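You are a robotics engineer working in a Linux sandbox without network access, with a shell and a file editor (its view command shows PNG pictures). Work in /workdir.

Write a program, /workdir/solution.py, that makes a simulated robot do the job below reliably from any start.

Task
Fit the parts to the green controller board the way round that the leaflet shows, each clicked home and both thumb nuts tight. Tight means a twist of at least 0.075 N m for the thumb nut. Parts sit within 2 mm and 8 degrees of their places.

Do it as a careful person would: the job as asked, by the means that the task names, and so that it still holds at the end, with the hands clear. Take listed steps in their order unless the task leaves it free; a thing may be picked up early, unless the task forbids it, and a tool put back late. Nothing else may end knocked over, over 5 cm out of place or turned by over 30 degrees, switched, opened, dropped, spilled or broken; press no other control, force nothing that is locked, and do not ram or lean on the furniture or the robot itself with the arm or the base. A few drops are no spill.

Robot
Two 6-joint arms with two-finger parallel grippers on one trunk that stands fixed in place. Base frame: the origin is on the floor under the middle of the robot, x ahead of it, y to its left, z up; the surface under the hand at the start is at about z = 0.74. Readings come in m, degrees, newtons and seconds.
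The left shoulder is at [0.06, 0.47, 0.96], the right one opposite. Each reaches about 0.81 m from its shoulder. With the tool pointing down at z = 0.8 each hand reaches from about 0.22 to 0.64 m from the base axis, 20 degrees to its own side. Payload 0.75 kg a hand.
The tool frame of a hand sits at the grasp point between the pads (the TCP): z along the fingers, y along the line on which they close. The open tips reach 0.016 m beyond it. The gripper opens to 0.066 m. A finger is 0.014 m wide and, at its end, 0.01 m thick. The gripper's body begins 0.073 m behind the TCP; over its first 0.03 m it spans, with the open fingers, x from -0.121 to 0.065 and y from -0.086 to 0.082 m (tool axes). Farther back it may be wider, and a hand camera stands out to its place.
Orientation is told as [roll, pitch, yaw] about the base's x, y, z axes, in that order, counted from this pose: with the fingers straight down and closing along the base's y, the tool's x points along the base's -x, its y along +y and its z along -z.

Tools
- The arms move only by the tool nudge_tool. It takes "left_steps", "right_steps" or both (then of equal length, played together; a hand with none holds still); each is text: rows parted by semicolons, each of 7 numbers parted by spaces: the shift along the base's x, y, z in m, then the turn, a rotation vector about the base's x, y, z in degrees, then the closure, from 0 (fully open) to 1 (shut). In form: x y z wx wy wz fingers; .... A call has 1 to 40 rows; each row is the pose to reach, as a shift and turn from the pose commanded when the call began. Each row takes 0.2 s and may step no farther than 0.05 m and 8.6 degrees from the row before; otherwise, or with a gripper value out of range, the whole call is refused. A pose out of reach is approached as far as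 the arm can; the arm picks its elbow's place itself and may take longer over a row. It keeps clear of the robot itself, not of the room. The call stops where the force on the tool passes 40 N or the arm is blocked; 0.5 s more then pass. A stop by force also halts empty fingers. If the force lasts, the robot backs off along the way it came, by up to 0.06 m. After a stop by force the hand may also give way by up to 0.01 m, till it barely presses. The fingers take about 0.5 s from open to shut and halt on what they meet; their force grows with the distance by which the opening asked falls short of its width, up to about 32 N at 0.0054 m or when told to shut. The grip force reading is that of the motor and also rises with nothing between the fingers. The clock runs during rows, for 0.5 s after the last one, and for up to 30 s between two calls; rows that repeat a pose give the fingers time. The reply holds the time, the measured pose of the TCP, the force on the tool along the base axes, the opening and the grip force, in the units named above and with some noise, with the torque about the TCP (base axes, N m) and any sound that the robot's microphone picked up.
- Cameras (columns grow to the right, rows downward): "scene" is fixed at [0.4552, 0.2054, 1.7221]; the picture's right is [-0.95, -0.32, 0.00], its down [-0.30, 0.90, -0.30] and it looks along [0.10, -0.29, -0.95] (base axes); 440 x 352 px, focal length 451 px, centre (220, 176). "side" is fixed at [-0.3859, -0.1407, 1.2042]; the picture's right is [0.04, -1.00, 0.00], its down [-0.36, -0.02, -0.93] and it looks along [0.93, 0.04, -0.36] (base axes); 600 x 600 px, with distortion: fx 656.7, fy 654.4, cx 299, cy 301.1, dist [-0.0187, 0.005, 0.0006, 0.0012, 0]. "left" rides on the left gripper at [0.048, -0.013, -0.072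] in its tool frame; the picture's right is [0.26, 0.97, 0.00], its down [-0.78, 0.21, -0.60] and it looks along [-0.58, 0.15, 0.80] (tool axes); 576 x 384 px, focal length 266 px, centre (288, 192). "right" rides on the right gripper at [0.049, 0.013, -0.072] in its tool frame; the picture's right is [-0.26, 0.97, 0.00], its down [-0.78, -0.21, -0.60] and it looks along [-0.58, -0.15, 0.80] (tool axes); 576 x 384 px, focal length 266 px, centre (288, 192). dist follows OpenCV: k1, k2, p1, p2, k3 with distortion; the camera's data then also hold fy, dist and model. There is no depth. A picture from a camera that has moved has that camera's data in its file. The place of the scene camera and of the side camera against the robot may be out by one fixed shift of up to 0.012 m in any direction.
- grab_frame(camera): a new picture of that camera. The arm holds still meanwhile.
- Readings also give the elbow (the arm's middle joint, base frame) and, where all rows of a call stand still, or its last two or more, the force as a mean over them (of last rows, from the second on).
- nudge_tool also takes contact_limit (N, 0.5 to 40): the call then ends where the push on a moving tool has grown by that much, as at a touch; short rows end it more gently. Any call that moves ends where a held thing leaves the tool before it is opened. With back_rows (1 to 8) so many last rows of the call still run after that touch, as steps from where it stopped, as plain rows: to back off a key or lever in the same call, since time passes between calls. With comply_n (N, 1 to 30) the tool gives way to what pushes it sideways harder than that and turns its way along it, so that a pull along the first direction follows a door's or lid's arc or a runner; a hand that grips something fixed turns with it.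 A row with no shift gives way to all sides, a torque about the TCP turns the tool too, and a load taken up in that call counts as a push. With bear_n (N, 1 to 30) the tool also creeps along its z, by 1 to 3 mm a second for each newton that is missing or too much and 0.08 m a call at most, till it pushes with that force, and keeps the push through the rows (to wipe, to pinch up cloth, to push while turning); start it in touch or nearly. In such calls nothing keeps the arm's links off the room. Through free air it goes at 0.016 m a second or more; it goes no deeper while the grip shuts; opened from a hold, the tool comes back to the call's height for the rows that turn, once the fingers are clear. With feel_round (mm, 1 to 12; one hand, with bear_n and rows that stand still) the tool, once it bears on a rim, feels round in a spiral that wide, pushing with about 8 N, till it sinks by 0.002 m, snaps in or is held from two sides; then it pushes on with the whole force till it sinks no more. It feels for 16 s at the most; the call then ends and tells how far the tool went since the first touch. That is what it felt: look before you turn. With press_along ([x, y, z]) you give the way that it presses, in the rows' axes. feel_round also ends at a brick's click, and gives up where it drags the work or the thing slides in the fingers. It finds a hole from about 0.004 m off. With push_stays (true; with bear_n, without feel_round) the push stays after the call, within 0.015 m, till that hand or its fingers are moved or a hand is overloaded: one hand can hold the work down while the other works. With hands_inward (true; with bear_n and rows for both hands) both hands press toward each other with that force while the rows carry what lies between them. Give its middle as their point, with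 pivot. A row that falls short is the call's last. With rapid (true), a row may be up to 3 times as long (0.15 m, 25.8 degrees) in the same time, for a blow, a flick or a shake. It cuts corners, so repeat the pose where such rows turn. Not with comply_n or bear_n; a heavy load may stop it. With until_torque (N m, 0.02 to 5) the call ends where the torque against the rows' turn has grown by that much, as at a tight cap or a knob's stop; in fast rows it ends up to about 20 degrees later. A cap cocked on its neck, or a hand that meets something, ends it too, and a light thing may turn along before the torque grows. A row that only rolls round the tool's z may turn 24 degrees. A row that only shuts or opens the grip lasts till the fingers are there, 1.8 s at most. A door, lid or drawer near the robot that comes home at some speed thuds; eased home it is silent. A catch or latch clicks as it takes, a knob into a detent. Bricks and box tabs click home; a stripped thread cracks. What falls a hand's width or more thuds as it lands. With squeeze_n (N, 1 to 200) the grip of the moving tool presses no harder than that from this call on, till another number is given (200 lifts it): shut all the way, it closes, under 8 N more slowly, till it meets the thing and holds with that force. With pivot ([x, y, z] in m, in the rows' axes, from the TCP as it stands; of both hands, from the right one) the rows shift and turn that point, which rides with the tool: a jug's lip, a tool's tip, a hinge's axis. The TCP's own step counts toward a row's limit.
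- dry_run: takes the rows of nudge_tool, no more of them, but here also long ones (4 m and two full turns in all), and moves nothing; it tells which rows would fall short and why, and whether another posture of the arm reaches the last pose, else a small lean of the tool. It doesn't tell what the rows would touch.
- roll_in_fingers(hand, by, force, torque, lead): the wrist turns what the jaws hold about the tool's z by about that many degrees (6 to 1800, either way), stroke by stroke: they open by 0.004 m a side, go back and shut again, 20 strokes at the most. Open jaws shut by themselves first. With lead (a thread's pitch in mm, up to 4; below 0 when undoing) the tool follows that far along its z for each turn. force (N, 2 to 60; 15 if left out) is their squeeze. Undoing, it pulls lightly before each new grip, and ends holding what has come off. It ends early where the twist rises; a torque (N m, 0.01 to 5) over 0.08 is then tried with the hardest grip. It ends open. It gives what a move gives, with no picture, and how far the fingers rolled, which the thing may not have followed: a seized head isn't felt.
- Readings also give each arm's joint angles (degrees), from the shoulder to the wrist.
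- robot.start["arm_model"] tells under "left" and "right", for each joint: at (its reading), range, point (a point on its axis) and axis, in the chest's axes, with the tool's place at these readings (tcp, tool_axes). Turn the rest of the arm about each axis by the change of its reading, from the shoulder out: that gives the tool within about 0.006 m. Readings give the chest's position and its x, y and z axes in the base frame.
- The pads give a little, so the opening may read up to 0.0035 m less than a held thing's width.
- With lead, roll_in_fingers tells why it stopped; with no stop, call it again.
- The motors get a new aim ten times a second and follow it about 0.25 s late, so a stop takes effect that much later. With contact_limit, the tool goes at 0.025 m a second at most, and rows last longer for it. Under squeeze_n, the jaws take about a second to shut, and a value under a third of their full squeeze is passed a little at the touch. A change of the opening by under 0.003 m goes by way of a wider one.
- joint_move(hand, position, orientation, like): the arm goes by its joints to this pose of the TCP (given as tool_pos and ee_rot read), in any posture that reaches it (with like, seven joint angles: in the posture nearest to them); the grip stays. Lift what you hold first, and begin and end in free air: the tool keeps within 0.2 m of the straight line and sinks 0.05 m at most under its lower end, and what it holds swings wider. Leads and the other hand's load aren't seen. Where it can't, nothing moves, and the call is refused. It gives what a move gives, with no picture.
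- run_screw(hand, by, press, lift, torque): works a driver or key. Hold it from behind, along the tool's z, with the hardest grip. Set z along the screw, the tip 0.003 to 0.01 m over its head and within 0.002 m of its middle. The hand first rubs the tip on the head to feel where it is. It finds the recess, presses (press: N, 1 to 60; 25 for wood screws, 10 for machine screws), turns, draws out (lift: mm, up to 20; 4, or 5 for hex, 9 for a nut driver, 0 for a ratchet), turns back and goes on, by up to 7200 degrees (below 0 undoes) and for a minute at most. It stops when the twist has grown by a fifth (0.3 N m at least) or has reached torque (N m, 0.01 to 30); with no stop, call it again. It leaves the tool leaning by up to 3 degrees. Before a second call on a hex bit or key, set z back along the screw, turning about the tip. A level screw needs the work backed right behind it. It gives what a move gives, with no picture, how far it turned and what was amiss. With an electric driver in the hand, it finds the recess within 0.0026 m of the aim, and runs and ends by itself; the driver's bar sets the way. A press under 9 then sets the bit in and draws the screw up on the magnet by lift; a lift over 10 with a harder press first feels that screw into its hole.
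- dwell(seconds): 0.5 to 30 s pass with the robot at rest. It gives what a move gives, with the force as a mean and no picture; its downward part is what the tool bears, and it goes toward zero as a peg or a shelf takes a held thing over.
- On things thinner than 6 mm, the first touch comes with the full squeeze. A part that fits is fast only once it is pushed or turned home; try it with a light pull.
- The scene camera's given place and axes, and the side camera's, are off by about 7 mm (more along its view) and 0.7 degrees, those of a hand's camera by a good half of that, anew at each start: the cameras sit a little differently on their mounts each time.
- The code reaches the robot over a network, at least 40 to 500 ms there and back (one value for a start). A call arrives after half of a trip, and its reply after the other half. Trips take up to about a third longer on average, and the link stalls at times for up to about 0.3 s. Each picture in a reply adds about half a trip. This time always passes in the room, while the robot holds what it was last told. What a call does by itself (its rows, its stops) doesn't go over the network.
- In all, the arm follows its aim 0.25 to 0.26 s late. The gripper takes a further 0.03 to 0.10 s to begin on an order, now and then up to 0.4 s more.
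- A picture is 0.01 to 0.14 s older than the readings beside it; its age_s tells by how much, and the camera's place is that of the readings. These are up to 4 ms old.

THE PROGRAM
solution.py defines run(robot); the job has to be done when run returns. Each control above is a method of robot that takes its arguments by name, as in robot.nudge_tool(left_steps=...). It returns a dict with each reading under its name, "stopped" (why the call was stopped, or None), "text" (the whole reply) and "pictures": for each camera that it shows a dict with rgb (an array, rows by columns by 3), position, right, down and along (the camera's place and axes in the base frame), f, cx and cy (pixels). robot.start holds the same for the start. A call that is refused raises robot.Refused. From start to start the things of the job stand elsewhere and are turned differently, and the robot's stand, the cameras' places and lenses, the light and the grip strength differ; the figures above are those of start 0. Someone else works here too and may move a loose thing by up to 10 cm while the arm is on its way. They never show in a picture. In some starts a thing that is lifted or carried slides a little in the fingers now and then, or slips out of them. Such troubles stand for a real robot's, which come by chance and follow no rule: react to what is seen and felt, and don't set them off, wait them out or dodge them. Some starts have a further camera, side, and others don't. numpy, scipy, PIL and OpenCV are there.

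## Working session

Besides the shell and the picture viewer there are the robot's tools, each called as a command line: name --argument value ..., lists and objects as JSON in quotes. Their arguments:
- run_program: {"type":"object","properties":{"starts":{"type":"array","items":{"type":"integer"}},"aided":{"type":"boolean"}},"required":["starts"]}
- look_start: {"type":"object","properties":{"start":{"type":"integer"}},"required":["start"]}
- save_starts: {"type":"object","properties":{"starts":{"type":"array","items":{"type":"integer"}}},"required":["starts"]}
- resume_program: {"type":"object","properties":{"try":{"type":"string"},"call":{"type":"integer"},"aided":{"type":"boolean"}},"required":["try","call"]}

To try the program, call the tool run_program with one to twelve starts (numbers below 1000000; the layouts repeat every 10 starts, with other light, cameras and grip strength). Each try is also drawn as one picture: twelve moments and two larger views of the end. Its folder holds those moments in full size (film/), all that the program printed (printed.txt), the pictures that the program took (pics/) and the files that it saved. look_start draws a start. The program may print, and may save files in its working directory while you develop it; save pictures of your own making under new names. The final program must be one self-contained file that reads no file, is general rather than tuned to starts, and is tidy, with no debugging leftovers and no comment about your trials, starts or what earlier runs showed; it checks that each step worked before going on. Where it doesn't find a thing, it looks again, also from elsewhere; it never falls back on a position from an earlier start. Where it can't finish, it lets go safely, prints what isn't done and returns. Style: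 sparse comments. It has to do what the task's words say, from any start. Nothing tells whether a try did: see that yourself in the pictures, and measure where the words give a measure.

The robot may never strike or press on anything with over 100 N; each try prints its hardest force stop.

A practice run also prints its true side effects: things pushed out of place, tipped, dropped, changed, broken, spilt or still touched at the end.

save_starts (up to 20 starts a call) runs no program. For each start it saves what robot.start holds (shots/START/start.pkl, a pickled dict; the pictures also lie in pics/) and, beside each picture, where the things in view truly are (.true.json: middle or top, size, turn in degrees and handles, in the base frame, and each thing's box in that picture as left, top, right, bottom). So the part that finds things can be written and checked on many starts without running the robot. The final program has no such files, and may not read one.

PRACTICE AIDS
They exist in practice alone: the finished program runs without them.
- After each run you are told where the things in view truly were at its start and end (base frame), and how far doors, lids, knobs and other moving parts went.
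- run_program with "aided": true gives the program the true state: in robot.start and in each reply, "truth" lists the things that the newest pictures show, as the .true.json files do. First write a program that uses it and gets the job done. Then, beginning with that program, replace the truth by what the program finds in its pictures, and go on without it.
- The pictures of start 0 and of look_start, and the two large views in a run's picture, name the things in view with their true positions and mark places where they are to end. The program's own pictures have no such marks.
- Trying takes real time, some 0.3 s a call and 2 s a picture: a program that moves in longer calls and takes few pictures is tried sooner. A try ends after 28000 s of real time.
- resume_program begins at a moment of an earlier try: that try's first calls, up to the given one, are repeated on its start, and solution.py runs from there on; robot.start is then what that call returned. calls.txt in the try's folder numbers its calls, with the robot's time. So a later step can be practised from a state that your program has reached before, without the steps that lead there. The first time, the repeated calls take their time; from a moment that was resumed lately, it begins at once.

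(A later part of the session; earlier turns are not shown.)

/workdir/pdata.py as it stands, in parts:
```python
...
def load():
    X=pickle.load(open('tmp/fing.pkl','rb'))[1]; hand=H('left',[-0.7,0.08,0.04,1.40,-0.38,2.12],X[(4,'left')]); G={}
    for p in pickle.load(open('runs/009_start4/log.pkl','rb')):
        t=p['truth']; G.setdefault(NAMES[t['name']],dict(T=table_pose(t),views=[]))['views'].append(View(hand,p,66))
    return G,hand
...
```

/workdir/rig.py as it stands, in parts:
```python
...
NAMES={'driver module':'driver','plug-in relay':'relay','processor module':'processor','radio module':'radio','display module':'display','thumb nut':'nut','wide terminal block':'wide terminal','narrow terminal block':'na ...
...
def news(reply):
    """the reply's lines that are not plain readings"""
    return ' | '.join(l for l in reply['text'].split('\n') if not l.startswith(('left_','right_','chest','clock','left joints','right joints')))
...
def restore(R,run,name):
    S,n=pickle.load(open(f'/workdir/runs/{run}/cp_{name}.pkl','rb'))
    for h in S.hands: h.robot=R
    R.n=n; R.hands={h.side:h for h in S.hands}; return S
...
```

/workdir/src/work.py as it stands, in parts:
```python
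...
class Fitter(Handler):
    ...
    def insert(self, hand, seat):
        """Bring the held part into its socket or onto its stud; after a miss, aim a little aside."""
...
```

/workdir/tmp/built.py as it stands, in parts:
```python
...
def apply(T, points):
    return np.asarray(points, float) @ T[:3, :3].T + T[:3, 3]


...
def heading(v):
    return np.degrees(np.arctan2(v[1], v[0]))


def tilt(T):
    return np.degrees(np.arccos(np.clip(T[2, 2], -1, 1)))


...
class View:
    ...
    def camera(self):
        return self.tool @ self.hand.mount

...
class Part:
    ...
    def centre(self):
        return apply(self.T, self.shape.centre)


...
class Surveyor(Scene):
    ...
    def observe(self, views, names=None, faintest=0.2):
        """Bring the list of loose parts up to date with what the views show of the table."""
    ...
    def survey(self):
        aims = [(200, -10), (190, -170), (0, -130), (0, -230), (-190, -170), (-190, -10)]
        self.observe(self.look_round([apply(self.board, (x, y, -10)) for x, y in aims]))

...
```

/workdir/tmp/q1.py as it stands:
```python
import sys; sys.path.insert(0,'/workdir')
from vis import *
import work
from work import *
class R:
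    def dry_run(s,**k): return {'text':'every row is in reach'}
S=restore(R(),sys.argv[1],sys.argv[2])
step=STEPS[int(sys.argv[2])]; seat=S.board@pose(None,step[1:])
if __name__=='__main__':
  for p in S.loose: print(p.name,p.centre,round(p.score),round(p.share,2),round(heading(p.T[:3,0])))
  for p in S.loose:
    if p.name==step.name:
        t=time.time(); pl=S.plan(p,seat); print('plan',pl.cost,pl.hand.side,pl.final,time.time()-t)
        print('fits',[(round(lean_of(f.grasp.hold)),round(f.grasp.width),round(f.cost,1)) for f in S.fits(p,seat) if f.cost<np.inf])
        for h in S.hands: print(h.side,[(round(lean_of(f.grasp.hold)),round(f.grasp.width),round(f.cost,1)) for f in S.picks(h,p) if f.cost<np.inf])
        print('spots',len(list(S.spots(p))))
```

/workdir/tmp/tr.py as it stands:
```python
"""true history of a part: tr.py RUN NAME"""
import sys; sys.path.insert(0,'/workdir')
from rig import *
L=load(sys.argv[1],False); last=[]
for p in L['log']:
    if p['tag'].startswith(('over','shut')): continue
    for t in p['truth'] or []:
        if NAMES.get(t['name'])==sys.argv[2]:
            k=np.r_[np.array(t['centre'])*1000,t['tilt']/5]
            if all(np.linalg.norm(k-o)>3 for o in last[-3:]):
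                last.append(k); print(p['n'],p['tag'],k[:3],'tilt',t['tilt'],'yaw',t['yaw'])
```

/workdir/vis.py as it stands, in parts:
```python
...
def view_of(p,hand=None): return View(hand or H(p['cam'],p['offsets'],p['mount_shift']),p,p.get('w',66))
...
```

```bash
cd /workdir && cat src/shapes.py src/view.py; grep -E "STEP|SETBACK|inspect|plan|width" runs/033_start96/notes.txt | cut -c1-150
```

```text
from geometry import *

# Colours are relative to the table's.
BLACK, METAL, WHITE = (0.15, 0.15, 0.15), (0.8, 0.8, 0.8), (1.05, 1.05, 1.05)
PURPLE, ORANGE, BLUE = (0.35, 0.15, 0.5), (1.0, 0.42, 0.15), (0.08, 0.27, 0.75)
RED, GREEN, YELLOW = (0.8, 0.12, 0.1), (0.25, 0.65, 0.33), (0.95, 0.75, 0.15)
BRASS, TARNISH = (0.85, 0.6, 0.17), (0.32, 0.22, 0.07)
SCREEN, DARK, SMOKY = (0.07, 0.12, 0.19), (0.22, 0.22, 0.22), (0.55, 0.52, 0.38)


def block(x0, x1, y0, y1, z0, z1, colour=BLACK):
    return np.array([(x, y, z) for x in (x0, x1) for y in (y0, y1) for z in (z0, z1)], float), colour


def slab(x, y, length, width, z0, z1, colour=BLACK):
    return block(x - length / 2, x + length / 2, y - width / 2, y + width / 2, z0, z1, colour)


def drum(x, y, radius, z0, z1, colour=BLACK, top=None):
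    angles = np.linspace(0, 2 * np.pi, 24 if radius > 5 else 12, endpoint=False)
    return np.array([(x + r * np.cos(a), y + r * np.sin(a), z)
                     for r, z in ((radius, z0), (top or radius, z1)) for a in angles]), colour


class Shape:
    """A union of coloured convex solids that looks the same after a turn by period (0: by any turn)."""

    def __init__(self, *solids, period=360):
        self.period = period
        self.solids = [(corners, np.unique(ConvexHull(corners).equations.round(6) + 0.0, axis=0), np.array(colour))
                       for corners, colour in solids]
        self.corners = np.vstack([corners for corners, _ in solids])
        self.low, self.high = self.corners.min(0), self.corners.max(0)
        self.centre, self.radius = (self.low + self.high) / 2, norm(self.high - self.low) / 2

    @property
    def alike(self):
        return range(0, 360, self.period or 20)

    def draw(self, T, u, v):
        """What the rays (u, v, 1) from the origin see of the shape at T, before white."""
        picture = np.ones((len(v), len(u), 3), np.float32)
        nearest = np.zeros(picture.shape[:2], np.float32)
        for corners, planes, colour in self.solids:
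            p = apply(T, corners)
            rows, cols = (slice(*np.searchsorted(ticks, [flat.min(), flat.max()]))
                          for ticks, flat in ((v, p[:, 1] / p[:, 2]), (u, p[:, 0] / p[:, 2])))
            seen = planes @ inv(T)
            a, b, c = (-seen[:, :3] / (seen[:, 3:] + 1e-9)).astype(np.float32).T[..., None, None]
            closeness = a * u[cols] + (b * v[rows, None] + c)
            front = seen[:, 3] > 0
            entry = closeness[front].min(0)
            hit = entry > np.maximum(closeness[~front].max(0), nearest[rows, cols])
            shade = 0.8 + planes[front, :3] @ (0.06, 0.03, 0.2)
            picture[rows, cols][hit] = shade[closeness[front].argmin(0)[hit], None] * colour
            nearest[rows, cols][hit] = entry[hit]
        return picture

    def distance(self, points):
        return np.min([(planes[:, :3] @ points.T + planes[:, 3:]).max(0) for _, planes, _ in self.solids], 0)


def finger(sign, width, length=45.0):
    corners = [(x, sign * (width / 2 + y), 15.6 - up) for up in (0, length)
               for x in (8.2 + 0.2 * up, -1.5 - 0.36 * up) for y in (0.1 * up, 2.25 + 0.44 * up)]
    return np.array(corners), BLACK


def module(length, width, rows, colour, *on_top):
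    """A circuit card that stands on rows of pins."""
    under = [slab(0, y, span, 2.5, 6, 8.5) for y, span in rows]
    pins = [slab(0, y, span - 2, 0.6, 0, 6, BRASS) for y, span in rows]
    return Shape(slab(0, 0, length, width, 8.5, 10.1, colour), *on_top, *under, *pins)


def terminal(poles):
    xs = 5 * (np.arange(poles) - (poles - 1) / 2)
    return Shape(slab(0, -2, 5 * poles, 15, 8, 23, GREEN), slab(0, 0, 5 * poles - 1, 8, 0, 8, GREEN),
                 *[drum(x, -4, 1.9, 22, 23.1, METAL) for x in xs],
                 *[slab(x, -9.4, 3, 0.3, 12, 16) for x in xs])


SHAPES = {
    'driver': module(20.6, 15.6, [(6.35, 20), (-6.35, 20)], PURPLE, drum(-7, 0, 1.7, 10.1, 12.2, METAL),
                     *[slab(3.5, y, 12, 0.9, 10.1, 22, METAL) for y in (-4, -1.3, 1.3, 4)]),
    'relay': Shape(slab(0, 0, 28, 13, 5.6, 30.5, ORANGE), slab(10, 0, 3, 13.1, 6.6, 30.55, WHITE),
                   slab(-9, 0, 1, 8, 0, 6, METAL), slab(9, 0, 1, 5, 0, 6, METAL)),
    'processor': module(44, 19, [(7.6, 38), (-7.6, 38)], BLUE, slab(-19.3, 0, 9, 7.6, 10.1, 14.1, METAL),
                        slab(3, 0, 7, 7, 10.1, 11.1), slab(14, 0, 4, 4, 10.1, 12, METAL)),
    'radio': module(22, 17, [(6.35, 15), (-6.35, 15)], RED, slab(-4, 0, 11, 9, 10.1, 13, METAL),
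                    drum(7, 0, 2.1, 10.1, 23)),
    'display': module(80, 34, [(13, 30), (-13, 10)], BLACK, slab(0, 0, 42, 22, 10.1, 16, WHITE),
                      slab(0, 1.7, 37.6, 15, 15, 16.05, SCREEN), *[drum(x, 0, 3.5, 9, 10.15, DARK) for x in (-33, 33)]),
    'nut': Shape(drum(0, 0, 8.5, 4.1, 13.2, BRASS), drum(0, 0, 5.5, 0, 4.1, TARNISH), drum(0, 0, 2.9, 12, 13.25, TARNISH),
                 period=0),
    'wide terminal': terminal(4),
    'narrow terminal': terminal(2),
    'fuse': Shape(slab(0, 0, 14, 12, 0, 22, YELLOW), slab(0, 0, 10, 8, 21, 22.05, SMOKY), period=180),
    'knob': Shape(drum(0, 0, 11, 0, 16, (0.8, 0.8, 0.8)), drum(0, 0, 10.4, 15, 17, (1.7, 1.7, 1.7)),
                  drum(0, 0, 3, -0.05, 5), period=0),
}
from shapes import *

FOCAL, MIDDLE, SIZE = 266.5, np.array([287.5, 191.5]), (576, 384)
MOUNT = {'left': twist([48.3, -12.75, -72.8, -31.18, -23.97, 72.42]),
         'right': twist([48.3, 12.75, -72.8, -25.72, -33.35, 100.78])}


def project(camera, points):
    p = apply(inv(camera), points)
    return p[..., :2] / np.maximum(p[..., 2:], 1e-3) * FOCAL + MIDDLE


def rays(camera, pixels):
    flat = (np.asarray(pixels, float) - MIDDLE) / FOCAL
    return flat @ camera[:3, :2].T + camera[:3, 2]


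def on_level(camera, pixels, z):
    d = rays(camera, pixels)
    return camera[:3, 3] + d * (z - camera[2, 3]) / d[..., 2:]


def sample(image, pixels, border=cv2.BORDER_REPLICATE):
    grid = np.clip(pixels, -1e4, 1e4).astype(np.float32)
    if grid.ndim == 2:
        return sample(image, grid[None], border)[0]
    return cv2.remap(image, grid, None, cv2.INTER_LINEAR, borderMode=border)


def blur(image, sigma):
    return cv2.GaussianBlur(image, (0, 0), sigma)


def across(runs):
    return runs[..., ::-1] * (1, -1) / (norm(runs, axis=-1, keepdims=True) + 1e-9)


def white_of(rgb):
    """The commonest of the pale tints in a picture."""
    pixels = cv2.resize(rgb, None, fx=0.125, fy=0.125, interpolation=cv2.INTER_AREA).reshape(-1, 3) + 1.0
    tints = pixels / pixels.mean(1, keepdims=True)
    weights = np.minimum(pixels.mean(1), 80) ** 2 * (pixels.max(1) < 250) + 1e-6
    white = np.ones(3)
    for spread in (0.25, 0.15, 0.1, 0.07, 0.05):
        white = np.average(tints, 0, weights * np.exp(-0.5 * (norm(tints - white, axis=1) / spread) ** 2) + 1e-30)
    return white.astype(np.float32)


class View:
    """A hand camera's picture, with the joint readings at the time."""

    def __init__(self, hand, picture, width):
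        self.hand, self.width, self.rgb = hand, width, picture['rgb']
        axes = np.array([picture['right'], picture['down'], picture['along']]).T
        camera = pose(Rotation.from_matrix(axes).as_matrix(), np.array(picture['position']) * 1000)
        self.joints = inverse(hand.side, camera @ inv(MOUNT[hand.side]))
        self.white = white_of(self.rgb)
        self.clear = np.ones(self.rgb.shape[:2], np.uint8)
        for sign in (1, -1):
            corners = project(hand.mount, finger(sign, width, 70)[0])
            cv2.fillConvexPoly(self.clear, cv2.convexHull(corners.astype(np.int32)), 0)
        self.clear = cv2.erode(self.clear, np.ones((7, 7)))

    @property
    def tool(self):
        return forward(self.hand.side, self.joints + self.hand.offsets)

    @property
    def camera(self):
        return self.tool @ self.hand.mount

    def image(self):
        return self.rgb.astype(np.float32)

    def without(self, boxes):
        """A copy in which these boxes, like the fingers, count as hiding the scene."""
        view = copy(self)
        view.clear = self.clear.copy()
        for T, low, high in boxes:
            points = apply(inv(self.camera) @ T, box_skin(low, high, 50))
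            points = points[points[:, 2] > 15]
            if len(points):
                cv2.fillConvexPoly(view.clear, cv2.convexHull(project(pose(), points).astype(np.int32)), 0)
        return view

    def shows(self, pixels):
        return sample(self.clear, pixels, cv2.BORDER_CONSTANT).astype(np.float32)
53 STEP 0 driver
65 inspect driver 132 0.75 [-1.7 2.0 0.5] 0.00 [644.9 133.5 751.0]
65 plan driver left False 18 33 [644.9 133.5 751.0]
86   width -1.76 -0.26 4.45
103 inspect driver 112 0.62 [-0.5 0.4 -3.2] 0.00 [443.5 -62.5 751.0]
103 plan driver right True 5.12 -36 [443.5 -62.5 751.0]
124   width 6.00 0.32 -2.28
126 SETBACK the grip on the driver failed
130 inspect driver 116 0.67 [-0.7 -0.5 -1.2] 0.00 [443.9 -60.6 751.0]
130 plan driver right True 8.35 36 [443.9 -60.6 751.0]
149 SETBACK the fingers did not get round the driver
153 inspect driver 74 0.54 [2.9 1.0 1.0] 0.00 [442.8 -62.8 751.0]
153 plan driver right True 9.04 -36 [442.8 -62.8 751.0]
169   width 6.20 2.14 -0.07
171 SETBACK the grip on the driver failed
176 inspect driver 53 0.47 [1.6 -0.6 -2.4] 0.00 [404.5 -34.9 751.0]
176 plan driver right True 5.11 -36 [404.5 -34.9 751.0]
197   width 6.00 -0.67 -0.47
199 SETBACK the grip on the driver failed
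204 inspect driver 101 0.67 [-1.0 0.4 -0.2] 0.00 [404.9 -34.5 751.0]
204 plan driver right True 8.29 36 [404.9 -34.5 751.0]
215   width -0.80 1.92 -0.19
231 STEP 1 driver
235 inspect driver 97 0.61 [-1.1 2.4 -0.3] 0.00 [442.7 -62.8 751.0]
235 plan driver right True 2.21 -24 [442.7 -62.8 751.0]
256   width 5.60 0.63 -3.38
258 SETBACK the grip on the driver failed
262 inspect driver 119 0.67 [-1.7 -1.0 -0.8] 0.00 [443.3 -62.4 751.0]
262 plan driver right True 3.96 24 [443.3 -62.4 751.0]
273   width -0.90 2.15 -0.61
289 STEP 2 driver
294 inspect driver 114 0.62 [2.2 -0.7 1.5] 0.00 [491.6 80.3 751.0]
294 plan driver right False 13 39 [491.6 80.3 751.0]
306   width -5.14 1.28 -16
322 inspect driver 60 0.50 [2.3 0.1 4.1] 0.00 [441.6 -60.5 751.0]
322 plan driver right True 1.42 -18 [441.6 -60.5 751.0]
333   width -0.80 2.32 0.79
348 STEP 3 relay
352 inspect relay 400 0.63 [1.9 2.8 0.9] 0.00 [284.2 -153.1 755.3]
352 plan relay right True 0.58 -12 [284.2 -153.1 755.3]
363   width -1.00 1.24 -1.01
376 STEP 4 relay
380 inspect relay 502 0.80 [-2.0 1.2 -1.5] 0.00 [317.4 -345.4 755.3]
380 plan relay right True 0.72 -6.00 [317.4 -345.4 755.3]
391   width -0.90 0.65 0.19
405 STEP 5 processor
409 inspect processor 530 0.53 [-2.4 -1.2 -0.4] 0.00 [504.0 -74.9 747.0]
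409 plan processor right False 13 9.00 [504.0 -74.9 747.0]
425   width -1.10 2.57 0.28
441 inspect processor 632 0.67 [1.1 -0.4 0.6] 0.00 [376.6 -196.9 747.0]
441 plan processor right True 5.18 30 [376.6 -196.9 747.0]
452   width -0.70 1.85 0.01
468 STEP 6 radio
472 inspect radio 301 0.71 [-5.6 4.0 4.5] 0.00 [451.0 -335.1 751.5]
472 plan radio right True 1.39 -18 [451.0 -335.1 751.5]
488   width -1.10 0.59 -0.08
556 SETBACK the radio did not go in
580 inspect radio 193 0.45 [-1.3 -0.4 0.4] 0.00 [341.9 -300.9 751.5]
580 plan radio right True 5.12 -12 [341.9 -300.9 751.5]
589   width -1.00 1.60 0.28
614 STEP 7 display
619 inspect display 934 0.89 [2.3 -1.0 0.9] 0.00 [583.5 74.0 748.0]
619 plan display right False inf None [583.5 74.0 748.0]
619 SETBACK the display is out of reach
623 inspect display 773 0.76 [-0.1 -0.3 -0.5] 0.00 [583.2 74.1 748.0]
623 plan display right False inf None [583.2 74.1 748.0]
623 SETBACK the display is out of reach
644 inspect display 918 0.87 [0.5 -0.1 -0.2] 0.00 [583.1 73.7 748.0]
644 plan display right False inf None [583.1 73.7 748.0]
644 SETBACK the display is out of reach
682 inspect display 16 0.34 [37.3 -33.8 -160.1] 127 [765.1 279.6 758.3]
682 SETBACK the display is not where it was
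716 inspect display 35 0.38 [1.3 -18.8 -163.5] 149 [731.8 300.8 758.0]
716 SETBACK the display is not where it was
761 inspect display 750 0.84 [-0.3 0.1 0.2] 0.00 [583.2 74.0 748.0]
761 plan display right False inf None [583.2 74.0 748.0]
761 SETBACK the display is out of reach
787 inspect display 39 0.28 [31.6 20.3 -15.9] 121 [265.5 -60.5 773.2]
787 SETBACK the display is not where it was
788 plan display right False inf None [357.5 -549.1 757.0]
788 SETBACK the display is out of reach
788 plan display right False inf None [357.5 -549.1 757.0]
788 SETBACK the display is out of reach
815 inspect display 103 0.34 [-0.3 -12.9 -13.4] 121 [271.9 -59.3 775.6]
815 SETBACK the display is not where it was
833 inspect display 54 0.28 [-39.7 7.1 -51.5] 123 [332.6 -4.9 759.7]
833 SETBACK the display is not where it was
854 inspect display -7.15 0.26 [33.1 5.9 171.2] 90 [256.3 -95.6 762.9]
854 SETBACK the display is not where it was
879 inspect display 39 0.40 [6.9 13.8 3.2] 74 [820.5 207.5 759.1]
879 SETBACK the display is not where it was
939 inspect display 25 0.35 [-43.0 6.6 -53.6] 125 [775.7 271.2 759.0]
939 SETBACK the display is not where it was
939 STEP 10 wide terminal
943 inspect wide terminal 276 0.68 [0.3 -2.0 1.0] 0.00 [475.0 -29.7 751.5]
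943 plan wide terminal right False 9.93 9.00 [475.0 -29.7 751.5]
964   width -0.70 2.58 -0.06
980 inspect wide terminal 288 0.70 [0.2 1.7 0.6] 0.00 [445.1 -62.4 751.5]
980 plan wide terminal right True 3.63 -30 [445.1 -62.4 751.5]
991   width -1.05 2.66 0.46
1005 STEP 11 narrow terminal
1009 inspect narrow terminal 108 0.70 [0.7 0.6 1.0] 0.00 [460.8 35.1 751.5]
1009 plan narrow terminal right False 7.49 21 [460.8 35.1 751.5]
1025   width -0.90 3.00 0.72
1041 inspect narrow terminal 60 0.39 [-2.3 -2.0 1.7] 0.00 [446.0 -26.8 751.5]
1041 plan narrow terminal right True 1.26 -18 [446.0 -26.8 751.5]
1052   width -0.95 2.12 -0.41
1066 STEP 12 fuse
1076 inspect fuse 84 0.21 [-12.9 11.8 17.8] 0.00 [321.5 -8.7 751.0]
1076 SETBACK the fuse is not where it was
1086 inspect fuse 225 0.75 [-4.1 -2.2 3.1] 0.00 [497.5 -290.9 751.0]
1086 plan fuse right True 0.77 -12 [497.5 -290.9 751.0]
1097   width -1.10 2.28 -1.40
1112 STEP 13 knob
1154 inspect knob -15 0.12 [-0.9 1.4 0.0] 0.00 [296.6 -101.3 748.5]
1154 SETBACK the knob is not where it was
1193 inspect knob 21 0.46 [-1.3 -3.7 -0.5] 0.00 [429.8 -124.5 748.5]
1193 plan knob right True 0.64 -6.00 [429.8 -124.5 748.5]
1214   width -1.90 2.09 40
1232 STEP 7 display
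1243 inspect display 707 0.84 [-0.1 0.1 -0.2] 0.00 [583.3 74.1 748.0]
1243 plan display left False 17 36 [583.3 74.1 748.0]
1254   width -6.79 1.07 15
1279 inspect display 639 0.75 [5.6 1.7 0.8] 0.00 [446.1 -67.1 748.0]
1279 plan display right True 1.38 -6.00 [446.1 -67.1 748.0]
1295   width -1.20 1.58 -1.45
1309 STEP 8 nut
1313 inspect nut 171 0.30 [6.9 12.5 0.0] 0.00 [531.4 -35.4 746.6]
1313 SETBACK the nut is not where it was
1317 inspect nut 252 0.63 [-1.5 0.3 -0.5] 0.00 [532.4 -30.6 746.6]
1317 plan nut right False 9.00 21 [532.4 -30.6 746.6]
1333   width -1.20 2.00 0.00
1349 inspect nut 247 0.67 [0.2 1.1 -60.0] 0.00 [375.5 -197.3 746.6]
1349 plan nut right True 0.77 3.00 [375.5 -197.3 746.6]
1365   width -1.20 1.67 40
1471 STEP 9 nut
1476 inspect nut 240 0.67 [-0.8 -2.3 -0.5] 0.00 [522.2 124.2 746.6]
1476 plan nut right False inf None [522.2 124.2 746.6]
1476 SETBACK the nut is out of reach
1480 inspect nut 232 0.83 [-0.0 -0.0 0.0] 0.00 [522.2 124.2 746.6]
1480 plan nut right False inf None [522.2 124.2 746.6]
1480 SETBACK the nut is out of reach
1501 inspect nut 238 0.61 [-0.3 0.1 0.0] 0.00 [521.9 124.3 746.6]
1501 plan nut right False inf None [521.9 124.3 746.6]
1501 SETBACK the nut is out of reach
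1527 inspect nut -3.84 0.23 [0.5 -8.4 0.0] 0.00 [199.6 -206.8 746.6]
1527 SETBACK the nut is not where it was
1537 inspect nut -25 0.11 [-4.4 -10.3 0.0] 0.00 [491.4 -110.3 746.6]
1537 SETBACK the nut is not where it was
1572 inspect nut -27 0.05 [12.5 -12.5 0.0] 0.00 [241.5 -196.7 746.6]
1572 SETBACK the nut is not where it was
1587 inspect nut 133 0.12 [-8.8 9.3 0.0] 0.00 [373.4 47.1 746.6]
1587 SETBACK the nut is not where it was
1627 inspect nut 96 0.10 [-4.0 4.3 -11.8] 45 [388.8 101.6 749.2]
1627 SETBACK the nut is not where it was
1648 inspect nut 96 0.11 [0.5 -28.1 -34.1] 30 [363.4 55.7 754.8]
1648 SETBACK the nut is not where it was
1665 inspect nut -16 0.07 [4.9 39.1 -36.6] 40 [788.8 221.0 758.5]
1665 SETBACK the nut is not where it was
1704 inspect nut -43 0.02 [17.7 -6.9 133.3] 124 [505.5 16.8 762.5]
1704 SETBACK the nut is not where it was
1730 inspect nut 1.19 0.18 [19.9 53.2 -113.3] 49 [728.0 309.3 749.6]
1730 SETBACK the nut is not where it was
1754 inspect nut 108 0.15 [-4.3 -10.5 -157.4] 47 [503.5 201.8 748.7]
1754 SETBACK the nut is not where it was
1772 inspect nut 88 0.23 [-1.6 -14.5 -20.9] 65 [357.8 29.8 749.7]
1772 SETBACK the nut is not where it was
```

```bash
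cd /workdir && python tmp/q1.py 033_start96 9; python - <<'E'
import sys; sys.argv=['','033_start96','7']; sys.path.insert(0,'/workdir/tmp')
from q1 import *
print(S.board[:3,3],heading(S.board[:3,0]))
T,lo,hi=S.leaflet
print('leaflet',lo,hi,(inv(S.board)@T)[:3,3],heading((inv(S.board)@T)[:3,0]))
print(apply(T,[(lo[0],0,0),(hi[0],0,0),(hi[0],0,300),(hi[0],100,300)]))
E
python tmp/tr.py 033_start96 display; python tmp/tr.py 033_start96 nut
```

```text
nut [522.99 126.53 746.62] 292 0.87 1
knob [ 261.61 -103.04  748.48] 61 0.59 0
nut [531.09 116.69 746.62] 231 0.78 0
knob [ 253.07 -127.57  748.48] 43 0.5 0
nut [518.86 112.91 746.62] 275 0.83 0
fuse [249.3  -81.23 751.02] 313 0.5 64
plan inf right False 6.249661207199097
fits [(3, 17, np.float64(0.6)), (-48, 17, np.float64(20740.5)), (-42, 17, np.float64(12158.3)), (-36, 17, np.float64(6563.4)), (-30, 17, np.float64(3165.8)), (-24, 17, np.float64(1297.3)), (-18, 17, np.float64(410.9)), (-12, 17, np.float64(81.5)), (-6, 17, np.float64(5.4)), (0, 17, np.float64(0.3)), (6, 17, np.float64(5.4)), (12, 17, np.float64(81.5)), (18, 17, np.float64(410.8)), (24, 17, np.float64(1297.2)), (30, 17, np.float64(3165.9)), (36, 17, np.float64(6563.5)), (42, 17, np.float64(12158.3)), (48, 17, np.float64(20740.2)), (54, 17, np.float64(33220.3))]
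left []
right []
spots 39
plan inf right False 4.125024318695068
fits [(3, 17, np.float64(0.6)), (-48, 17, np.float64(20740.5)), (-42, 17, np.float64(12158.3)), (-36, 17, np.float64(6563.4)), (-30, 17, np.float64(3165.8)), (-24, 17, np.float64(1297.3)), (-18, 17, np.float64(410.9)), (-12, 17, np.float64(81.5)), (-6, 17, np.float64(5.4)), (0, 17, np.float64(0.3)), (6, 17, np.float64(5.4)), (12, 17, np.float64(81.5)), (18, 17, np.float64(410.8)), (24, 17, np.float64(1297.2)), (30, 17, np.float64(3165.9)), (36, 17, np.float64(6563.5)), (42, 17, np.float64(12158.3)), (48, 17, np.float64(20740.2)), (54, 17, np.float64(33220.3))]
left []
right []
spots 39
plan inf right False 4.083735227584839
fits [(3, 17, np.float64(0.6)), (-48, 17, np.float64(20740.5)), (-42, 17, np.float64(12158.3)), (-36, 17, np.float64(6563.4)), (-30, 17, np.float64(3165.8)), (-24, 17, np.float64(1297.3)), (-18, 17, np.float64(410.9)), (-12, 17, np.float64(81.5)), (-6, 17, np.float64(5.4)), (0, 17, np.float64(0.3)), (6, 17, np.float64(5.4)), (12, 17, np.float64(81.5)), (18, 17, np.float64(410.8)), (24, 17, np.float64(1297.2)), (30, 17, np.float64(3165.9)), (36, 17, np.float64(6563.5)), (42, 17, np.float64(12158.3)), (48, 17, np.float64(20740.2)), (54, 17, np.float64(33220.3))]
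left []
right []
spots 39
[ 583.97 -155.81  761.93] -134.664003199353
leaflet (np.float64(-132.0), 0, 0) (np.float64(324.0), 100, 300) [  0.  88. -22.] -5.785333602021571e-16
[[ 739.34 -123.79  739.93]
 [ 418.8  -448.11  739.93]
 [ 515.67 -543.85 1007.23]
 [ 579.04 -606.48  961.84]]
6  [584.  74. 748.] tilt 0 yaw -97.0
1271 inspect display [446. -68. 748.] tilt 0 yaw -78.0
1313 inspect nut [ 539. -198.  773.] tilt 1 yaw -135.0
6  [533. -33. 746.] tilt 0 yaw 122.0
6  [523. 124. 746.] tilt 0 yaw 31.0
1349 inspect nut [ 376. -198.  746.] tilt 0 yaw -178.0
1392 left nut [ 562. -175.  786.] tilt 0 yaw 62.0
1453 tighten [ 562. -175.  782.] tilt 0 yaw 77.0
1453 tighten [523. 124. 746.] tilt 0 yaw 31.0
```

```bash
cd /workdir && python - <<'E'
import sys; sys.argv=['','033_start96','7']; sys.path.insert(0,'/workdir/tmp')
from q1 import *
for k in (0,1,3,6,10,11,13,7):
    S=restore(R(),'033_start96',k)
    print(k,[(p.name[:4],p.centre[:2].round().astype(int).tolist(),round(p.score/p.shape.radius**2,2) if p.score<1e9 else 'inf',round(float(p.share),2)) for p in S.loose])
L=load('033_start96',False)
print([(NAMES.get(t['name'],t['name'])[:6],np.round(np.array(t['centre'][:2])*1000).astype(int).tolist()) for t in L['log'][0]['truth'] if 'centre' in t])
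print({n:round(s.radius,1) for n,s in SHAPES.items()})
E
```

```text
0 [('nut', [538, -35], np.float64(1.49), 0.8), ('proc', [510, -78], np.float64(0.87), 0.65), ('nut', [529, 122], np.float64(1.55), 0.87), ('driv', [652, 130], np.float64(0.44), 0.54), ('radi', [454, -332], np.float64(0.47), 0.41), ('fuse', [503, -292], np.float64(1.05), 0.53), ('narr', [467, 33], np.float64(0.72), 0.64), ('disp', [590, 71], np.float64(0.35), 0.84), ('rela', [290, -154], np.float64(0.73), 0.5), ('rela', [321, -347], np.float64(1.18), 0.63), ('wide', [480, -32], np.float64(0.59), 0.54), ('driv', [410, -39], np.float64(0.13), 0.41), ('driv', [498, 78], np.float64(0.16), 0.47), ('knob', [434, -124], np.float64(0.19), 0.57)]
1 [('nut', [534, -31], np.float64(1.49), 0.8), ('proc', [507, -74], np.float64(0.87), 0.65), ('nut', [523, 127], np.float64(1.55), 0.87), ('radi', [453, -328], np.float64(0.47), 0.41), ('fuse', [501, -288], np.float64(1.05), 0.53), ('narr', [462, 37], np.float64(0.72), 0.64), ('disp', [585, 76], np.float64(0.35), 0.84), ('rela', [287, -152], np.float64(0.73), 0.5), ('rela', [319, -344], np.float64(1.18), 0.63), ('wide', [476, -28], np.float64(0.59), 0.54), ('driv', [492, 83], np.float64(0.16), 0.47), ('knob', [431, -121], np.float64(0.19), 0.57), ('driv', [443, -60], np.float64(0.26), 0.54)]
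3 [('nut', [534, -31], np.float64(1.49), 0.8), ('proc', [507, -74], np.float64(0.87), 0.65), ('nut', [523, 127], np.float64(1.55), 0.87), ('radi', [453, -328], np.float64(0.47), 0.41), ('fuse', [501, -288], np.float64(1.05), 0.53), ('narr', [462, 37], np.float64(0.72), 0.64), ('disp', [585, 76], np.float64(0.35), 0.84), ('rela', [287, -152], np.float64(0.73), 0.5), ('rela', [319, -344], np.float64(1.18), 0.63), ('wide', [476, -28], np.float64(0.59), 0.54), ('knob', [431, -121], np.float64(0.19), 0.57)]
6 [('nut', [534, -31], np.float64(1.49), 0.8), ('nut', [523, 127], np.float64(1.55), 0.87), ('radi', [453, -328], np.float64(0.47), 0.41), ('fuse', [501, -288], np.float64(1.05), 0.53), ('disp', [585, 76], np.float64(0.35), 0.84), ('wide', [476, -28], np.float64(0.59), 0.54), ('knob', [431, -121], np.float64(0.19), 0.57), ('fuse', [339, -11], np.float64(1.14), 0.39)]
10 [('nut', [534, -31], np.float64(1.49), 0.8), ('nut', [523, 127], np.float64(1.55), 0.87), ('fuse', [501, -288], np.float64(1.05), 0.53), ('disp', [583, 74], np.float64(0.38), 0.84), ('wide', [476, -28], np.float64(0.59), 0.54), ('knob', [431, -121], np.float64(0.19), 0.57), ('fuse', [339, -11], np.float64(1.14), 0.39), ('narr', [462, 35], np.float64(0.98), 0.79), ('knob', [262, -103], np.float64(0.19), 0.59), ('nut', [531, 117], np.float64(1.23), 0.78), ('knob', [298, -103], np.float64(0.16), 0.59), ('knob', [253, -128], np.float64(0.14), 0.5), ('nut', [519, 113], np.float64(1.46), 0.83), ('fuse', [249, -81], np.float64(1.52), 0.5), ('nut', [525, -48], np.float64(1.29), 0.8)]
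11 [('nut', [534, -31], np.float64(1.49), 0.8), ('nut', [523, 127], np.float64(1.55), 0.87), ('fuse', [501, -288], np.float64(1.05), 0.53), ('disp', [583, 74], np.float64(0.38), 0.84), ('knob', [431, -121], np.float64(0.19), 0.57), ('fuse', [339, -11], np.float64(1.14), 0.39), ('narr', [462, 35], np.float64(0.98), 0.79), ('knob', [262, -103], np.float64(0.19), 0.59), ('nut', [531, 117], np.float64(1.23), 0.78), ('knob', [298, -103], np.float64(0.16), 0.59), ('knob', [253, -128], np.float64(0.14), 0.5), ('nut', [519, 113], np.float64(1.46), 0.83), ('fuse', [249, -81], np.float64(1.52), 0.5), ('nut', [525, -48], np.float64(1.29), 0.8)]
13 [('nut', [534, -31], np.float64(1.49), 0.8), ('nut', [523, 127], np.float64(1.55), 0.87), ('disp', [583, 74], np.float64(0.38), 0.84), ('knob', [431, -121], np.float64(0.19), 0.57), ('knob', [262, -103], np.float64(0.19), 0.59), ('nut', [531, 117], np.float64(1.23), 0.78), ('knob', [298, -103], np.float64(0.16), 0.59), ('knob', [253, -128], np.float64(0.14), 0.5), ('nut', [519, 113], np.float64(1.46), 0.83), ('fuse', [249, -81], np.float64(1.52), 0.5), ('nut', [525, -48], np.float64(1.29), 0.8)]
7 [('nut', [534, -31], np.float64(1.49), 0.8), ('nut', [523, 127], np.float64(1.55), 0.87), ('disp', [583, 74], np.float64(0.38), 0.84), ('knob', [262, -103], np.float64(0.19), 0.59), ('nut', [531, 117], np.float64(1.23), 0.78), ('knob', [253, -128], np.float64(0.14), 0.5), ('nut', [519, 113], np.float64(1.46), 0.83), ('fuse', [249, -81], np.float64(1.52), 0.5), ('nut', [525, -48], np.float64(1.29), 0.8)]
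[('driver', [492, 80]), ('driver', [646, 133]), ('driver', [406, -36]), ('relay', [317, -345]), ('relay', [285, -151]), ('proces', [505, -76]), ('radio', [450, -335]), ('wide t', [475, -29]), ('narrow', [462, 35]), ('fuse', [499, -291]), ('displa', [584, 74]), ('nut', [533, -33]), ('nut', [523, 124]), ('knob', [430, -122]), ('brown ', [157, -388]), ('brown ', [204, -545])]
{'driver': np.float64(17.0), 'relay': np.float64(21.7), 'processor': np.float64(25.8), 'radio': np.float64(18.0), 'display': np.float64(44.2), 'nut': np.float64(13.7), 'wide terminal': np.float64(17.0), 'narrow terminal': np.float64(14.7), 'fuse': np.float64(14.4), 'knob': np.float64(17.7)}
```

```bash
cd /workdir && cp -r src tmp/src_ctx10 && cat > tmp/ph.py <<'E'
"""phantoms at checkpoints"""
import sys,glob; sys.path.insert(0,'/workdir')
from vis import *
import work
from work import *
class R:
    def dry_run(s,**k): return {'text':'every row is in reach'}
good={}
for d in sorted(sum([glob.glob(f'/workdir/runs/{a}*') for a in sys.argv[1:]],[])):
    run=d.split('/')[-1]; L=load(run,False); seen=set(); out=[]
    for f in sorted(glob.glob(d+'/cp_*.pkl'),key=lambda f:int(f.split('_')[-1][:-4])):
        k=f.split('_')[-1][:-4]; r=R(); S=restore(r,run,k)
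        truth=[p['truth'] for p in L['log'] if p['n']<=r.n][-1]; first=L['log'][0]['truth']
        if not truth: continue
        tr=[(NAMES.get(t['name'],t['name']),np.array(t['centre'])*1000) for t in truth+first if 'centre' in t]
        for p in S.loose:
            key=(p.name,round(p.score,1) if p.score<1e9 else 0)
            if key in seen or p.score>1e9: continue
            seen.add(key)
            same=min([norm((c-p.centre)[:2]) for n,c in tr if n==p.name])
            n,c=min(tr,key=lambda t:norm((t[1]-p.centre)[:2]))
            q=p.score/p.shape.radius**2
            if same<14: good.setdefault(p.name,[]).append((q,p.share))
            else: out.append('%s:%s(%d,%d) %.2f/%.2f%s%s'%(k,p.name[:4],*p.centre[:2],q,p.share,' T' if tilt(p.T)>1 else '',' on '+n[:4] if norm((c-p.centre)[:2])<25 else ''))
    print(run,'; '.join(out))
for n,v in good.items():
    v=np.array(v); print(n,len(v),'q',np.percentile(v[:,0],[0,5,25,50]),'share',np.percentile(v[:,1],[0,5,25,50]))
E
python tmp/ph.py 032 033 2>&1 | cut -c1-700
```

```text
032_start80 0:knob(218,-253) 0.21/0.69; 2:fuse(430,129) 0.29/0.54; 3:rela(410,85) 0.40/0.42
032_start81 0:rela(336,3) 0.70/0.41
032_start82 0:rela(328,-21) 0.26/0.44
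032_start83 0:proc(635,-61) 0.98/0.75 on proc; 0:nut(380,-17) 1.51/0.90 on nut; 0:disp(406,-61) 0.39/0.81 on disp; 0:fuse(248,-152) 1.27/0.76 on fuse; 0:narr(288,-163) 0.89/0.72 on narr; 0:wide(333,-245) 1.12/0.69 on wide; 0:rela(294,-76) 1.07/0.69 on rela; 0:driv(351,-150) 0.45/0.63 on driv; 0:driv(490,132) 0.46/0.65 on driv; 0:driv(498,12) 0.31/0.55 on driv; 0:knob(183,-249) 0.17/0.56
032_start84 2:rela(550,-59) 1.40/0.51 on rela
032_start85 2:rela(246,494) 0.63/0.46; 3:rela(228,381) 0.68/0.50
032_start86 10:knob(209,-166) 0.14/0.65
032_start87 0:proc(453,425) 1.13/0.70 on proc; 0:disp(544,465) 0.37/0.76 on disp; 5:rela(239,190) 0.74/0.63
032_start88 10:fuse(222,-197) 0.12/0.39; 10:fuse(176,-186) 0.19/0.52; 10:fuse(265,-74) 0.79/0.47
032_start89 
033_start103 0:proc(635,-60) 0.99/0.71 on proc; 0:nut(381,-17) 1.60/0.87 on nut; 0:disp(405,-60) 0.39/0.76 on disp; 0:fuse(248,-151) 1.36/0.79 on fuse; 0:rela(295,-75) 1.08/0.70 on rela; 0:driv(351,-149) 0.43/0.54 on driv; 0:driv(491,133) 0.52/0.68 on driv; 0:driv(498,13) 0.36/0.56 on driv; 0:narr(289,-162) 0.89/0.71 on narr; 0:knob(196,-123) 0.14/0.49 on knob
033_start113 0:proc(637,-62) 1.00/0.73 on proc; 0:nut(381,-20) 1.56/0.87 on nut; 0:disp(406,-62) 0.40/0.81 on disp; 0:rela(295,-78) 1.12/0.73 on rela; 0:fuse(248,-154) 1.31/0.77 on fuse; 0:driv(499,11) 0.33/0.56 on driv; 0:narr(289,-165) 0.89/0.72 on narr; 0:driv(351,-151) 0.47/0.61 on driv; 0:driv(491,131) 0.48/0.66 on driv; 0:knob(196,-126) 0.22/0.60 on knob
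033_start90 
033_start91 0:knob(217,-256) 0.17/0.59; 11:knob(192,-190) 0.19/0.58; 11:fuse(315,-25) 0.79/0.45; 11:fuse(250,-36) 0.71/0.44; 11:wide(158,-457) 0.17/0.74 T
033_start92 0:knob(342,-99) 0.12/0.49; 5:fuse(181,-383) 0.24/0.48; 5:knob(199,-186) 0.16/0.51
033_start93 0:nut(381,-18) 1.61/0.87 on nut; 0:proc(636,-61) 1.05/0.74 on proc; 0:rela(295,-76) 1.33/0.78 on rela; 0:fuse(248,-153) 1.41/0.78 on fuse; 0:narr(289,-164) 1.00/0.74 on narr; 0:driv(492,133) 0.53/0.66 on driv; 0:disp(406,-61) 0.32/0.73 on disp; 0:driv(351,-150) 0.53/0.63 on driv; 0:driv(499,12) 0.44/0.62 on driv; 0:rela(266,15) 0.44/0.38; 0:knob(196,-125) 0.23/0.63 on knob; 5:rela(239,-20) 0.23/0.44
033_start94 
033_start95 2:driv(447,-71) 0.26/0.42 on rela; 3:rela(245,-24) 0.99/0.50
033_start96 6:fuse(338,-11) 1.14/0.39; 7:knob(261,-103) 0.19/0.59; 7:knob(253,-127) 0.14/0.50; 7:fuse(249,-81) 1.52/0.50; 7:nut(524,-47) 1.29/0.80 on nut; 10:knob(297,-102) 0.16/0.59
033_start97 0:disp(543,464) 0.38/0.80 on disp; 0:knob(309,224) 0.14/0.51 on driv; 2:rela(256,130) 1.03/0.39; 2:rela(253,33) 0.65/0.46; 2:rela(239,538) 0.52/0.43; 2:rela(213,211) 1.00/0.39
033_start98 0:knob(226,-297) 0.25/0.72
033_start99 0:knob(266,-220) 0.17/0.59; 12:knob(361,-266) 0.13/0.44 on rela
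nut 39 q [0.95 1.24 1.41 1.48] share [0.59 0.71 0.78 0.82]
processor 17 q [0.18 0.63 0.87 0.91] share [0.59 0.6  0.65 0.72]
wide terminal 21 q [0.59 0.9  1.05 1.2 ] share [0.54 0.59 0.66 0.7 ]
narrow terminal 19 q [0.36 0.57 0.7  0.85] share [0.48 0.51 0.64 0.69]
radio 21 q [0.47 0.64 0.89 0.98] share [0.41 0.54 0.66 0.71]
driver 48 q [0.13 0.21 0.33 0.42] share [0.4  0.45 0.53 0.58]
relay 36 q [0.34 0.86 1.07 1.2 ] share [0.5  0.61 0.68 0.72]
fuse 18 q [1.05 1.06 1.26 1.34] share [0.53 0.54 0.71 0.73]
display 17 q [0.14 0.15 0.32 0.37] share [0.65 0.65 0.76 0.8 ]
knob 20 q [0.13 0.17 0.22 0.29] share [0.48 0.56 0.61 0.69]
```

```bash
cd /workdir && python tmp/tr.py 033_start91 "wide terminal"; awk '$1>480 && $1<560' runs/033_start91/notes.txt | cut -c1-160; python - <<'E'
import sys; sys.path.insert(0,'/workdir')
from rig import *
L=load('033_start91',False)
for p in L['log']:
    if 440<p['n']<560: print(p['n'],p['tag'],p['cam'],[(NAMES[t['name']],np.round(np.array(t['centre'])*1000).astype(int).tolist()) for t in p['truth'] if NAMES.get(t['name']) in('wide terminal','nut')])
for c in L['calls']:
    if 515<c['n']<540: print(c['n'],c['tag'],c['name'],[k for k in c['args']][0],c['reply']['left_tool_pos'],c['reply']['right_tool_pos'],news(c['reply'])[:150])
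E
```

```text
6  [543. 124. 751.] tilt 0 yaw -150.0
533 hover nut [595.  78. 747.] tilt 90 yaw -155.0
921 inspect wide terminal [424. -48. 751.] tilt 0 yaw -19.0
963 inspect narrow terminal [ 536. -134.  774.] tilt 0 yaw -136.0
485   centre [-0.1 0.1 0.1]
487    grip 16 [-0.4 0.7 -0.6]
490       1800 False 150 -0.07
494    grip 16 [-0.7 0.6 -0.8]
497       2100 False 150 0.04
501    grip 16 [-1.1 0.4 -0.7]
505       2107 True -143 -0.01
517   centre [0.3 0.5 0.8]
519    grip 16 [-0.9 0.3 -1.1]
524 YAWS [154.0 -139.0 -77.0 -15.0 45.0 105.0 166.0 -112.0 -112.0 -112.0]
524 STEP 9 nut
528 inspect nut 249 0.73 [-0.3 0.5 0.0] 0.00 [527.8 78.7 746.6]
528 plan nut right False 11 45 [527.8 78.7 746.6]
533   sight 235 0.64 [-0.2 -0.4 0.0]
537   down [0.3 0.6 2.0] -0.41
538   sight 202 0.63 [0.6 0.4 0.0]
539   width -0.90 0.25 0.00
540   hand 162 0.60 0.10
543   hand 151 0.53 0.20
547   set down [-0.2 0.8 1.2]
555 inspect nut 229 0.59 [0.1 2.1 80.0] 0.00 [403.9 -25.9 746.6]
555 plan nut right True 0.45 -0.00 [403.9 -25.9 746.6]
558   sight 246 0.58 [0.4 0.0 0.0]
447 tighten right [('wide terminal', [543, 124, 751]), ('nut', [491, -246, 786]), ('nut', [534, 73, 746])]
454 tighten right [('wide terminal', [543, 124, 751]), ('nut', [491, -246, 785]), ('nut', [534, 73, 746])]
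461 tighten right [('wide terminal', [543, 124, 751]), ('nut', [491, -246, 785]), ('nut', [534, 73, 746])]
468 tighten right [('wide terminal', [543, 124, 751]), ('nut', [491, -246, 784]), ('nut', [534, 73, 746])]
475 tighten right [('wide terminal', [543, 124, 751]), ('nut', [491, -246, 783]), ('nut', [534, 73, 746])]
488 tighten right [('wide terminal', [543, 124, 751]), ('nut', [491, -246, 783]), ('nut', [534, 73, 746])]
495 tighten right [('wide terminal', [543, 124, 751]), ('nut', [491, -246, 782]), ('nut', [534, 73, 746])]
502 tighten right [('wide terminal', [543, 124, 751]), ('nut', [491, -246, 781]), ('nut', [534, 73, 746])]
520 tighten right [('wide terminal', [543, 124, 751]), ('nut', [491, -246, 781]), ('nut', [534, 73, 746])]
524 tighten right [('wide terminal', [543, 124, 751]), ('nut', [491, -246, 781]), ('nut', [534, 73, 746])]
528 inspect nut right [('wide terminal', [543, 124, 751]), ('nut', [491, -246, 781]), ('nut', [534, 73, 746])]
533 hover nut right [('wide terminal', [595, 78, 747]), ('nut', [491, -246, 781]), ('nut', [534, 73, 746])]
538 down nut right [('wide terminal', [595, 78, 747]), ('nut', [491, -246, 781]), ('nut', [534, 73, 746])]
540 shut nut right [('wide terminal', [595, 78, 747]), ('nut', [491, -246, 781]), ('nut', [535, 74, 747])]
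543 over nut right [('wide terminal', [595, 78, 747]), ('nut', [491, -246, 781]), ('nut', [407, -32, 833])]
555 inspect nut right [('wide terminal', [595, 78, 747]), ('nut', [491, -246, 781]), ('nut', [410, -30, 746])]
558 hover nut right [('wide terminal', [595, 78, 747]), ('nut', [491, -246, 781]), ('nut', [410, -30, 746])]
516 tighten nudge_tool right_steps [0.2472, 0.3628, 1.0632] [0.4905, -0.2453, 0.8039] 
517 tighten nudge_tool right_steps [0.2472, 0.3628, 1.0632] [0.4905, -0.2451, 0.7975] 
518 tighten nudge_tool right_steps [0.2472, 0.3628, 1.0632] [0.4902, -0.2453, 0.7973] 
519 tighten nudge_tool right_steps [0.2472, 0.3628, 1.0632] [0.4899, -0.2443, 0.7972] 
521 tighten nudge_tool right_steps [0.2472, 0.3628, 1.0632] [0.4902, -0.2446, 0.7975] 
522 tighten nudge_tool right_steps [0.2472, 0.3628, 1.0632] [0.4898, -0.2448, 0.7975] 
523 tighten nudge_tool right_steps [0.2472, 0.3628, 1.0632] [0.4904, -0.2451, 0.8254] 
525 free nudge_tool right_steps [0.2472, 0.3628, 1.0632] [0.4899, -0.2451, 0.8429] 
526 inspect nut nudge_tool right_steps [0.2472, 0.3628, 1.0632] [0.5016, 0.0667, 0.8393] 
527 inspect nut nudge_tool right_steps [0.2472, 0.3628, 1.0632] [0.4998, 0.0662, 0.7976] 
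529 hover nut nudge_tool right_steps [0.2472, 0.3628, 1.0632] [0.4994, 0.0656, 0.7936] 
530 hover nut nudge_tool right_steps [0.2472, 0.3628, 1.0632] [0.5014, 0.0673, 0.8403] 
531 hover nut nudge_tool right_steps [0.2472, 0.3628, 1.0632] [0.5276, 0.0729, 0.8386] 
532 hover nut nudge_tool right_steps [0.2472, 0.3628, 1.0632] [0.5283, 0.0713, 0.7892] 
534 down nut nudge_tool right_steps [0.2472, 0.3628, 1.0632] [0.528, 0.072, 0.7776] 
535 down nut nudge_tool right_steps [0.2472, 0.3628, 1.0632] [0.5279, 0.0719, 0.7698] 
536 down nut nudge_tool right_steps [0.2472, 0.3628, 1.0632] [0.5258, 0.0718, 0.76] 
537 down nut nudge_tool right_steps [0.2472, 0.3628, 1.0632] [0.5276, 0.0735, 0.7564] 
539 shut nut nudge_tool right_steps [0.2472, 0.3628, 1.0632] [0.5281, 0.074, 0.7569] 
```

```bash
cd /workdir && cat > tmp/ly.py <<'E'
"""identify results for true lying parts and for phantoms; saved to tmp/ly.pkl"""
import sys,glob; sys.path.insert(0,'/workdir')
from vis import *
import work, survey
from work import *
class R:
    def dry_run(s,**k): return {'text':'every row is in reach'}
out=[]
def local(S,truth):
    return [(NAMES.get(t['name'],t['name']),np.array(t['centre'])*1000,t.get('tilt',0)) for t in truth if 'centre' in t]
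for run,names,lo,hi,stride in eval(sys.argv[1]):
    L=load(run); cps=sorted((restore(r:=R(),run,f.split('_')[-1][:-4]) and r.n,f.split('_')[-1][:-4]) for f in glob.glob(f'/workdir/runs/{run}/cp_*.pkl'))
    ps=[p for p in L['log'] if lo<=p['n']<=hi and not p['tag'].startswith(('over','shut','down','hover','tighten'))][::stride]
    for p in ps:
        k=[k for n,k in cps if n<=p['n']][-1]; S=restore(R(),run,k); S.loose=[]; S.seen=0; S.upset=set(names)
        v=view_of(p); tr=local(S,p['truth'])
        if v.camera[2,3]<930: continue
        ident=survey.identify
        def idn(point,views,kinds):
            r=ident(point,views,kinds)
            if r:
                n,c,t=min(tr,key=lambda t:norm((t[1]-r.centre)[:2])); d=norm((c-r.centre)[:2])
                out.append(dict(run=run,n=p['n'],name=r.name,T=r.T,q=r.score/r.shape.radius**2,share=r.share,on=n if d<25 else None,tilt=t,d=d,rng=norm(v.camera[:3,3]-r.centre),view=views[0]))
            return r
        survey.identify=idn; S.observe([v],names,0.08); survey.identify=ident
    print(run,len(ps),len(out),flush=True)
pickle.dump(out,open(sys.argv[2],'wb'))
E
for r in runs/030* runs/031*; do b=$(basename $r); echo $b $(grep -cE "LOST|drop" $r/notes.txt); done; python - <<'E'
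import sys,glob; sys.path.insert(0,'/workdir')
from rig import *
for d in sorted(glob.glob('runs/03[0-3]*')):
    run=d.split('/')[-1]
    try: L=load(run,False)
    except Exception as e: continue
    spans={}
    for p in L['log']:
        for t in p['truth'] or []:
            if t['name'] in NAMES and t.get('tilt',0)>60 and t['centre'][2]<0.76 and t['centre'][2]>0.7: spans.setdefault(NAMES[t['name']],[]).append(p['n'])
    if spans: print(run,{k:(min(v),max(v),len(v)) for k,v in spans.items()})
E
```

```text
030_start50 0
030_start53 0
030_start54 0
030_start57 1
030_start58 0
030_start59 0
030_start67 0
030_start69 0
031_start60 1
031_start61 0
031_start62 0
031_start63 0
031_start64 0
031_start65 0
031_start66 0
031_start68 0
031_start77 8
031_start79 8
030_start57 {'driver': (94, 405, 80), 'relay': (154, 405, 66), 'processor': (214, 405, 52), 'nut': (285, 405, 48), 'wide terminal': (340, 405, 17), 'narrow terminal': (371, 405, 10)}
030_start59 {'relay': (124, 321, 52), 'narrow terminal': (259, 321, 17), 'knob': (317, 321, 3)}
030_start67 {'driver': (80, 407, 78), 'relay': (164, 407, 56), 'processor': (199, 407, 49), 'nut': (280, 407, 28), 'wide terminal': (338, 407, 19), 'narrow terminal': (370, 407, 12), 'fuse': (395, 407, 5)}
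030_start69 {'driver': (72, 319, 61), 'relay': (122, 319, 47), 'nut': (175, 319, 69), 'wide terminal': (230, 319, 24), 'narrow terminal': (265, 319, 17), 'fuse': (290, 319, 10)}
031_start60 {'processor': (291, 471, 22)}
031_start77 {'relay': (211, 2390, 299), 'fuse': (497, 2390, 243), 'knob': (743, 2390, 205)}
031_start79 {'radio': (332, 1979, 400), 'narrow terminal': (678, 1979, 297)}
032_start83 {'relay': (343, 447, 8)}
033_start103 {'processor': (380, 412, 10)}
033_start91 {'wide terminal': (533, 905, 99)}
```

```bash
cd /workdir && (time python tmp/ly.py "[('033_start97',['driver'],130,900,4),('033_start96',['nut'],1480,1800,5),('033_start96',['display'],640,940,6)]" tmp/ly1.pkl) > tmp/ly1.out 2>&1 &
cd /workdir && (time python tmp/ly.py "[('031_start77',['relay'],215,1200,9),('031_start79',['radio','narrow terminal'],680,1900,14),('033_start91',['wide terminal'],533,905,2),('030_start67',['driver','processor','nut'],280,407,1),('030_start57',['driver','processor','nut'],280,407,1)]" tmp/ly2.pkl) > tmp/ly2.out 2>&1; wait; cat /workdir/tmp/ly1.out /workdir/tmp/ly2.out
```

```text
033_start97 39 37
033_start96 18 41
033_start96 17 53

real	3m55.525s
user	3m50.333s
sys	0m2.410s
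031_start77 11 3
031_start79 16 25
033_start91 37 42
030_start67 17 50
030_start57 19 63

real	2m34.528s
user	2m27.206s
sys	0m1.734s
```

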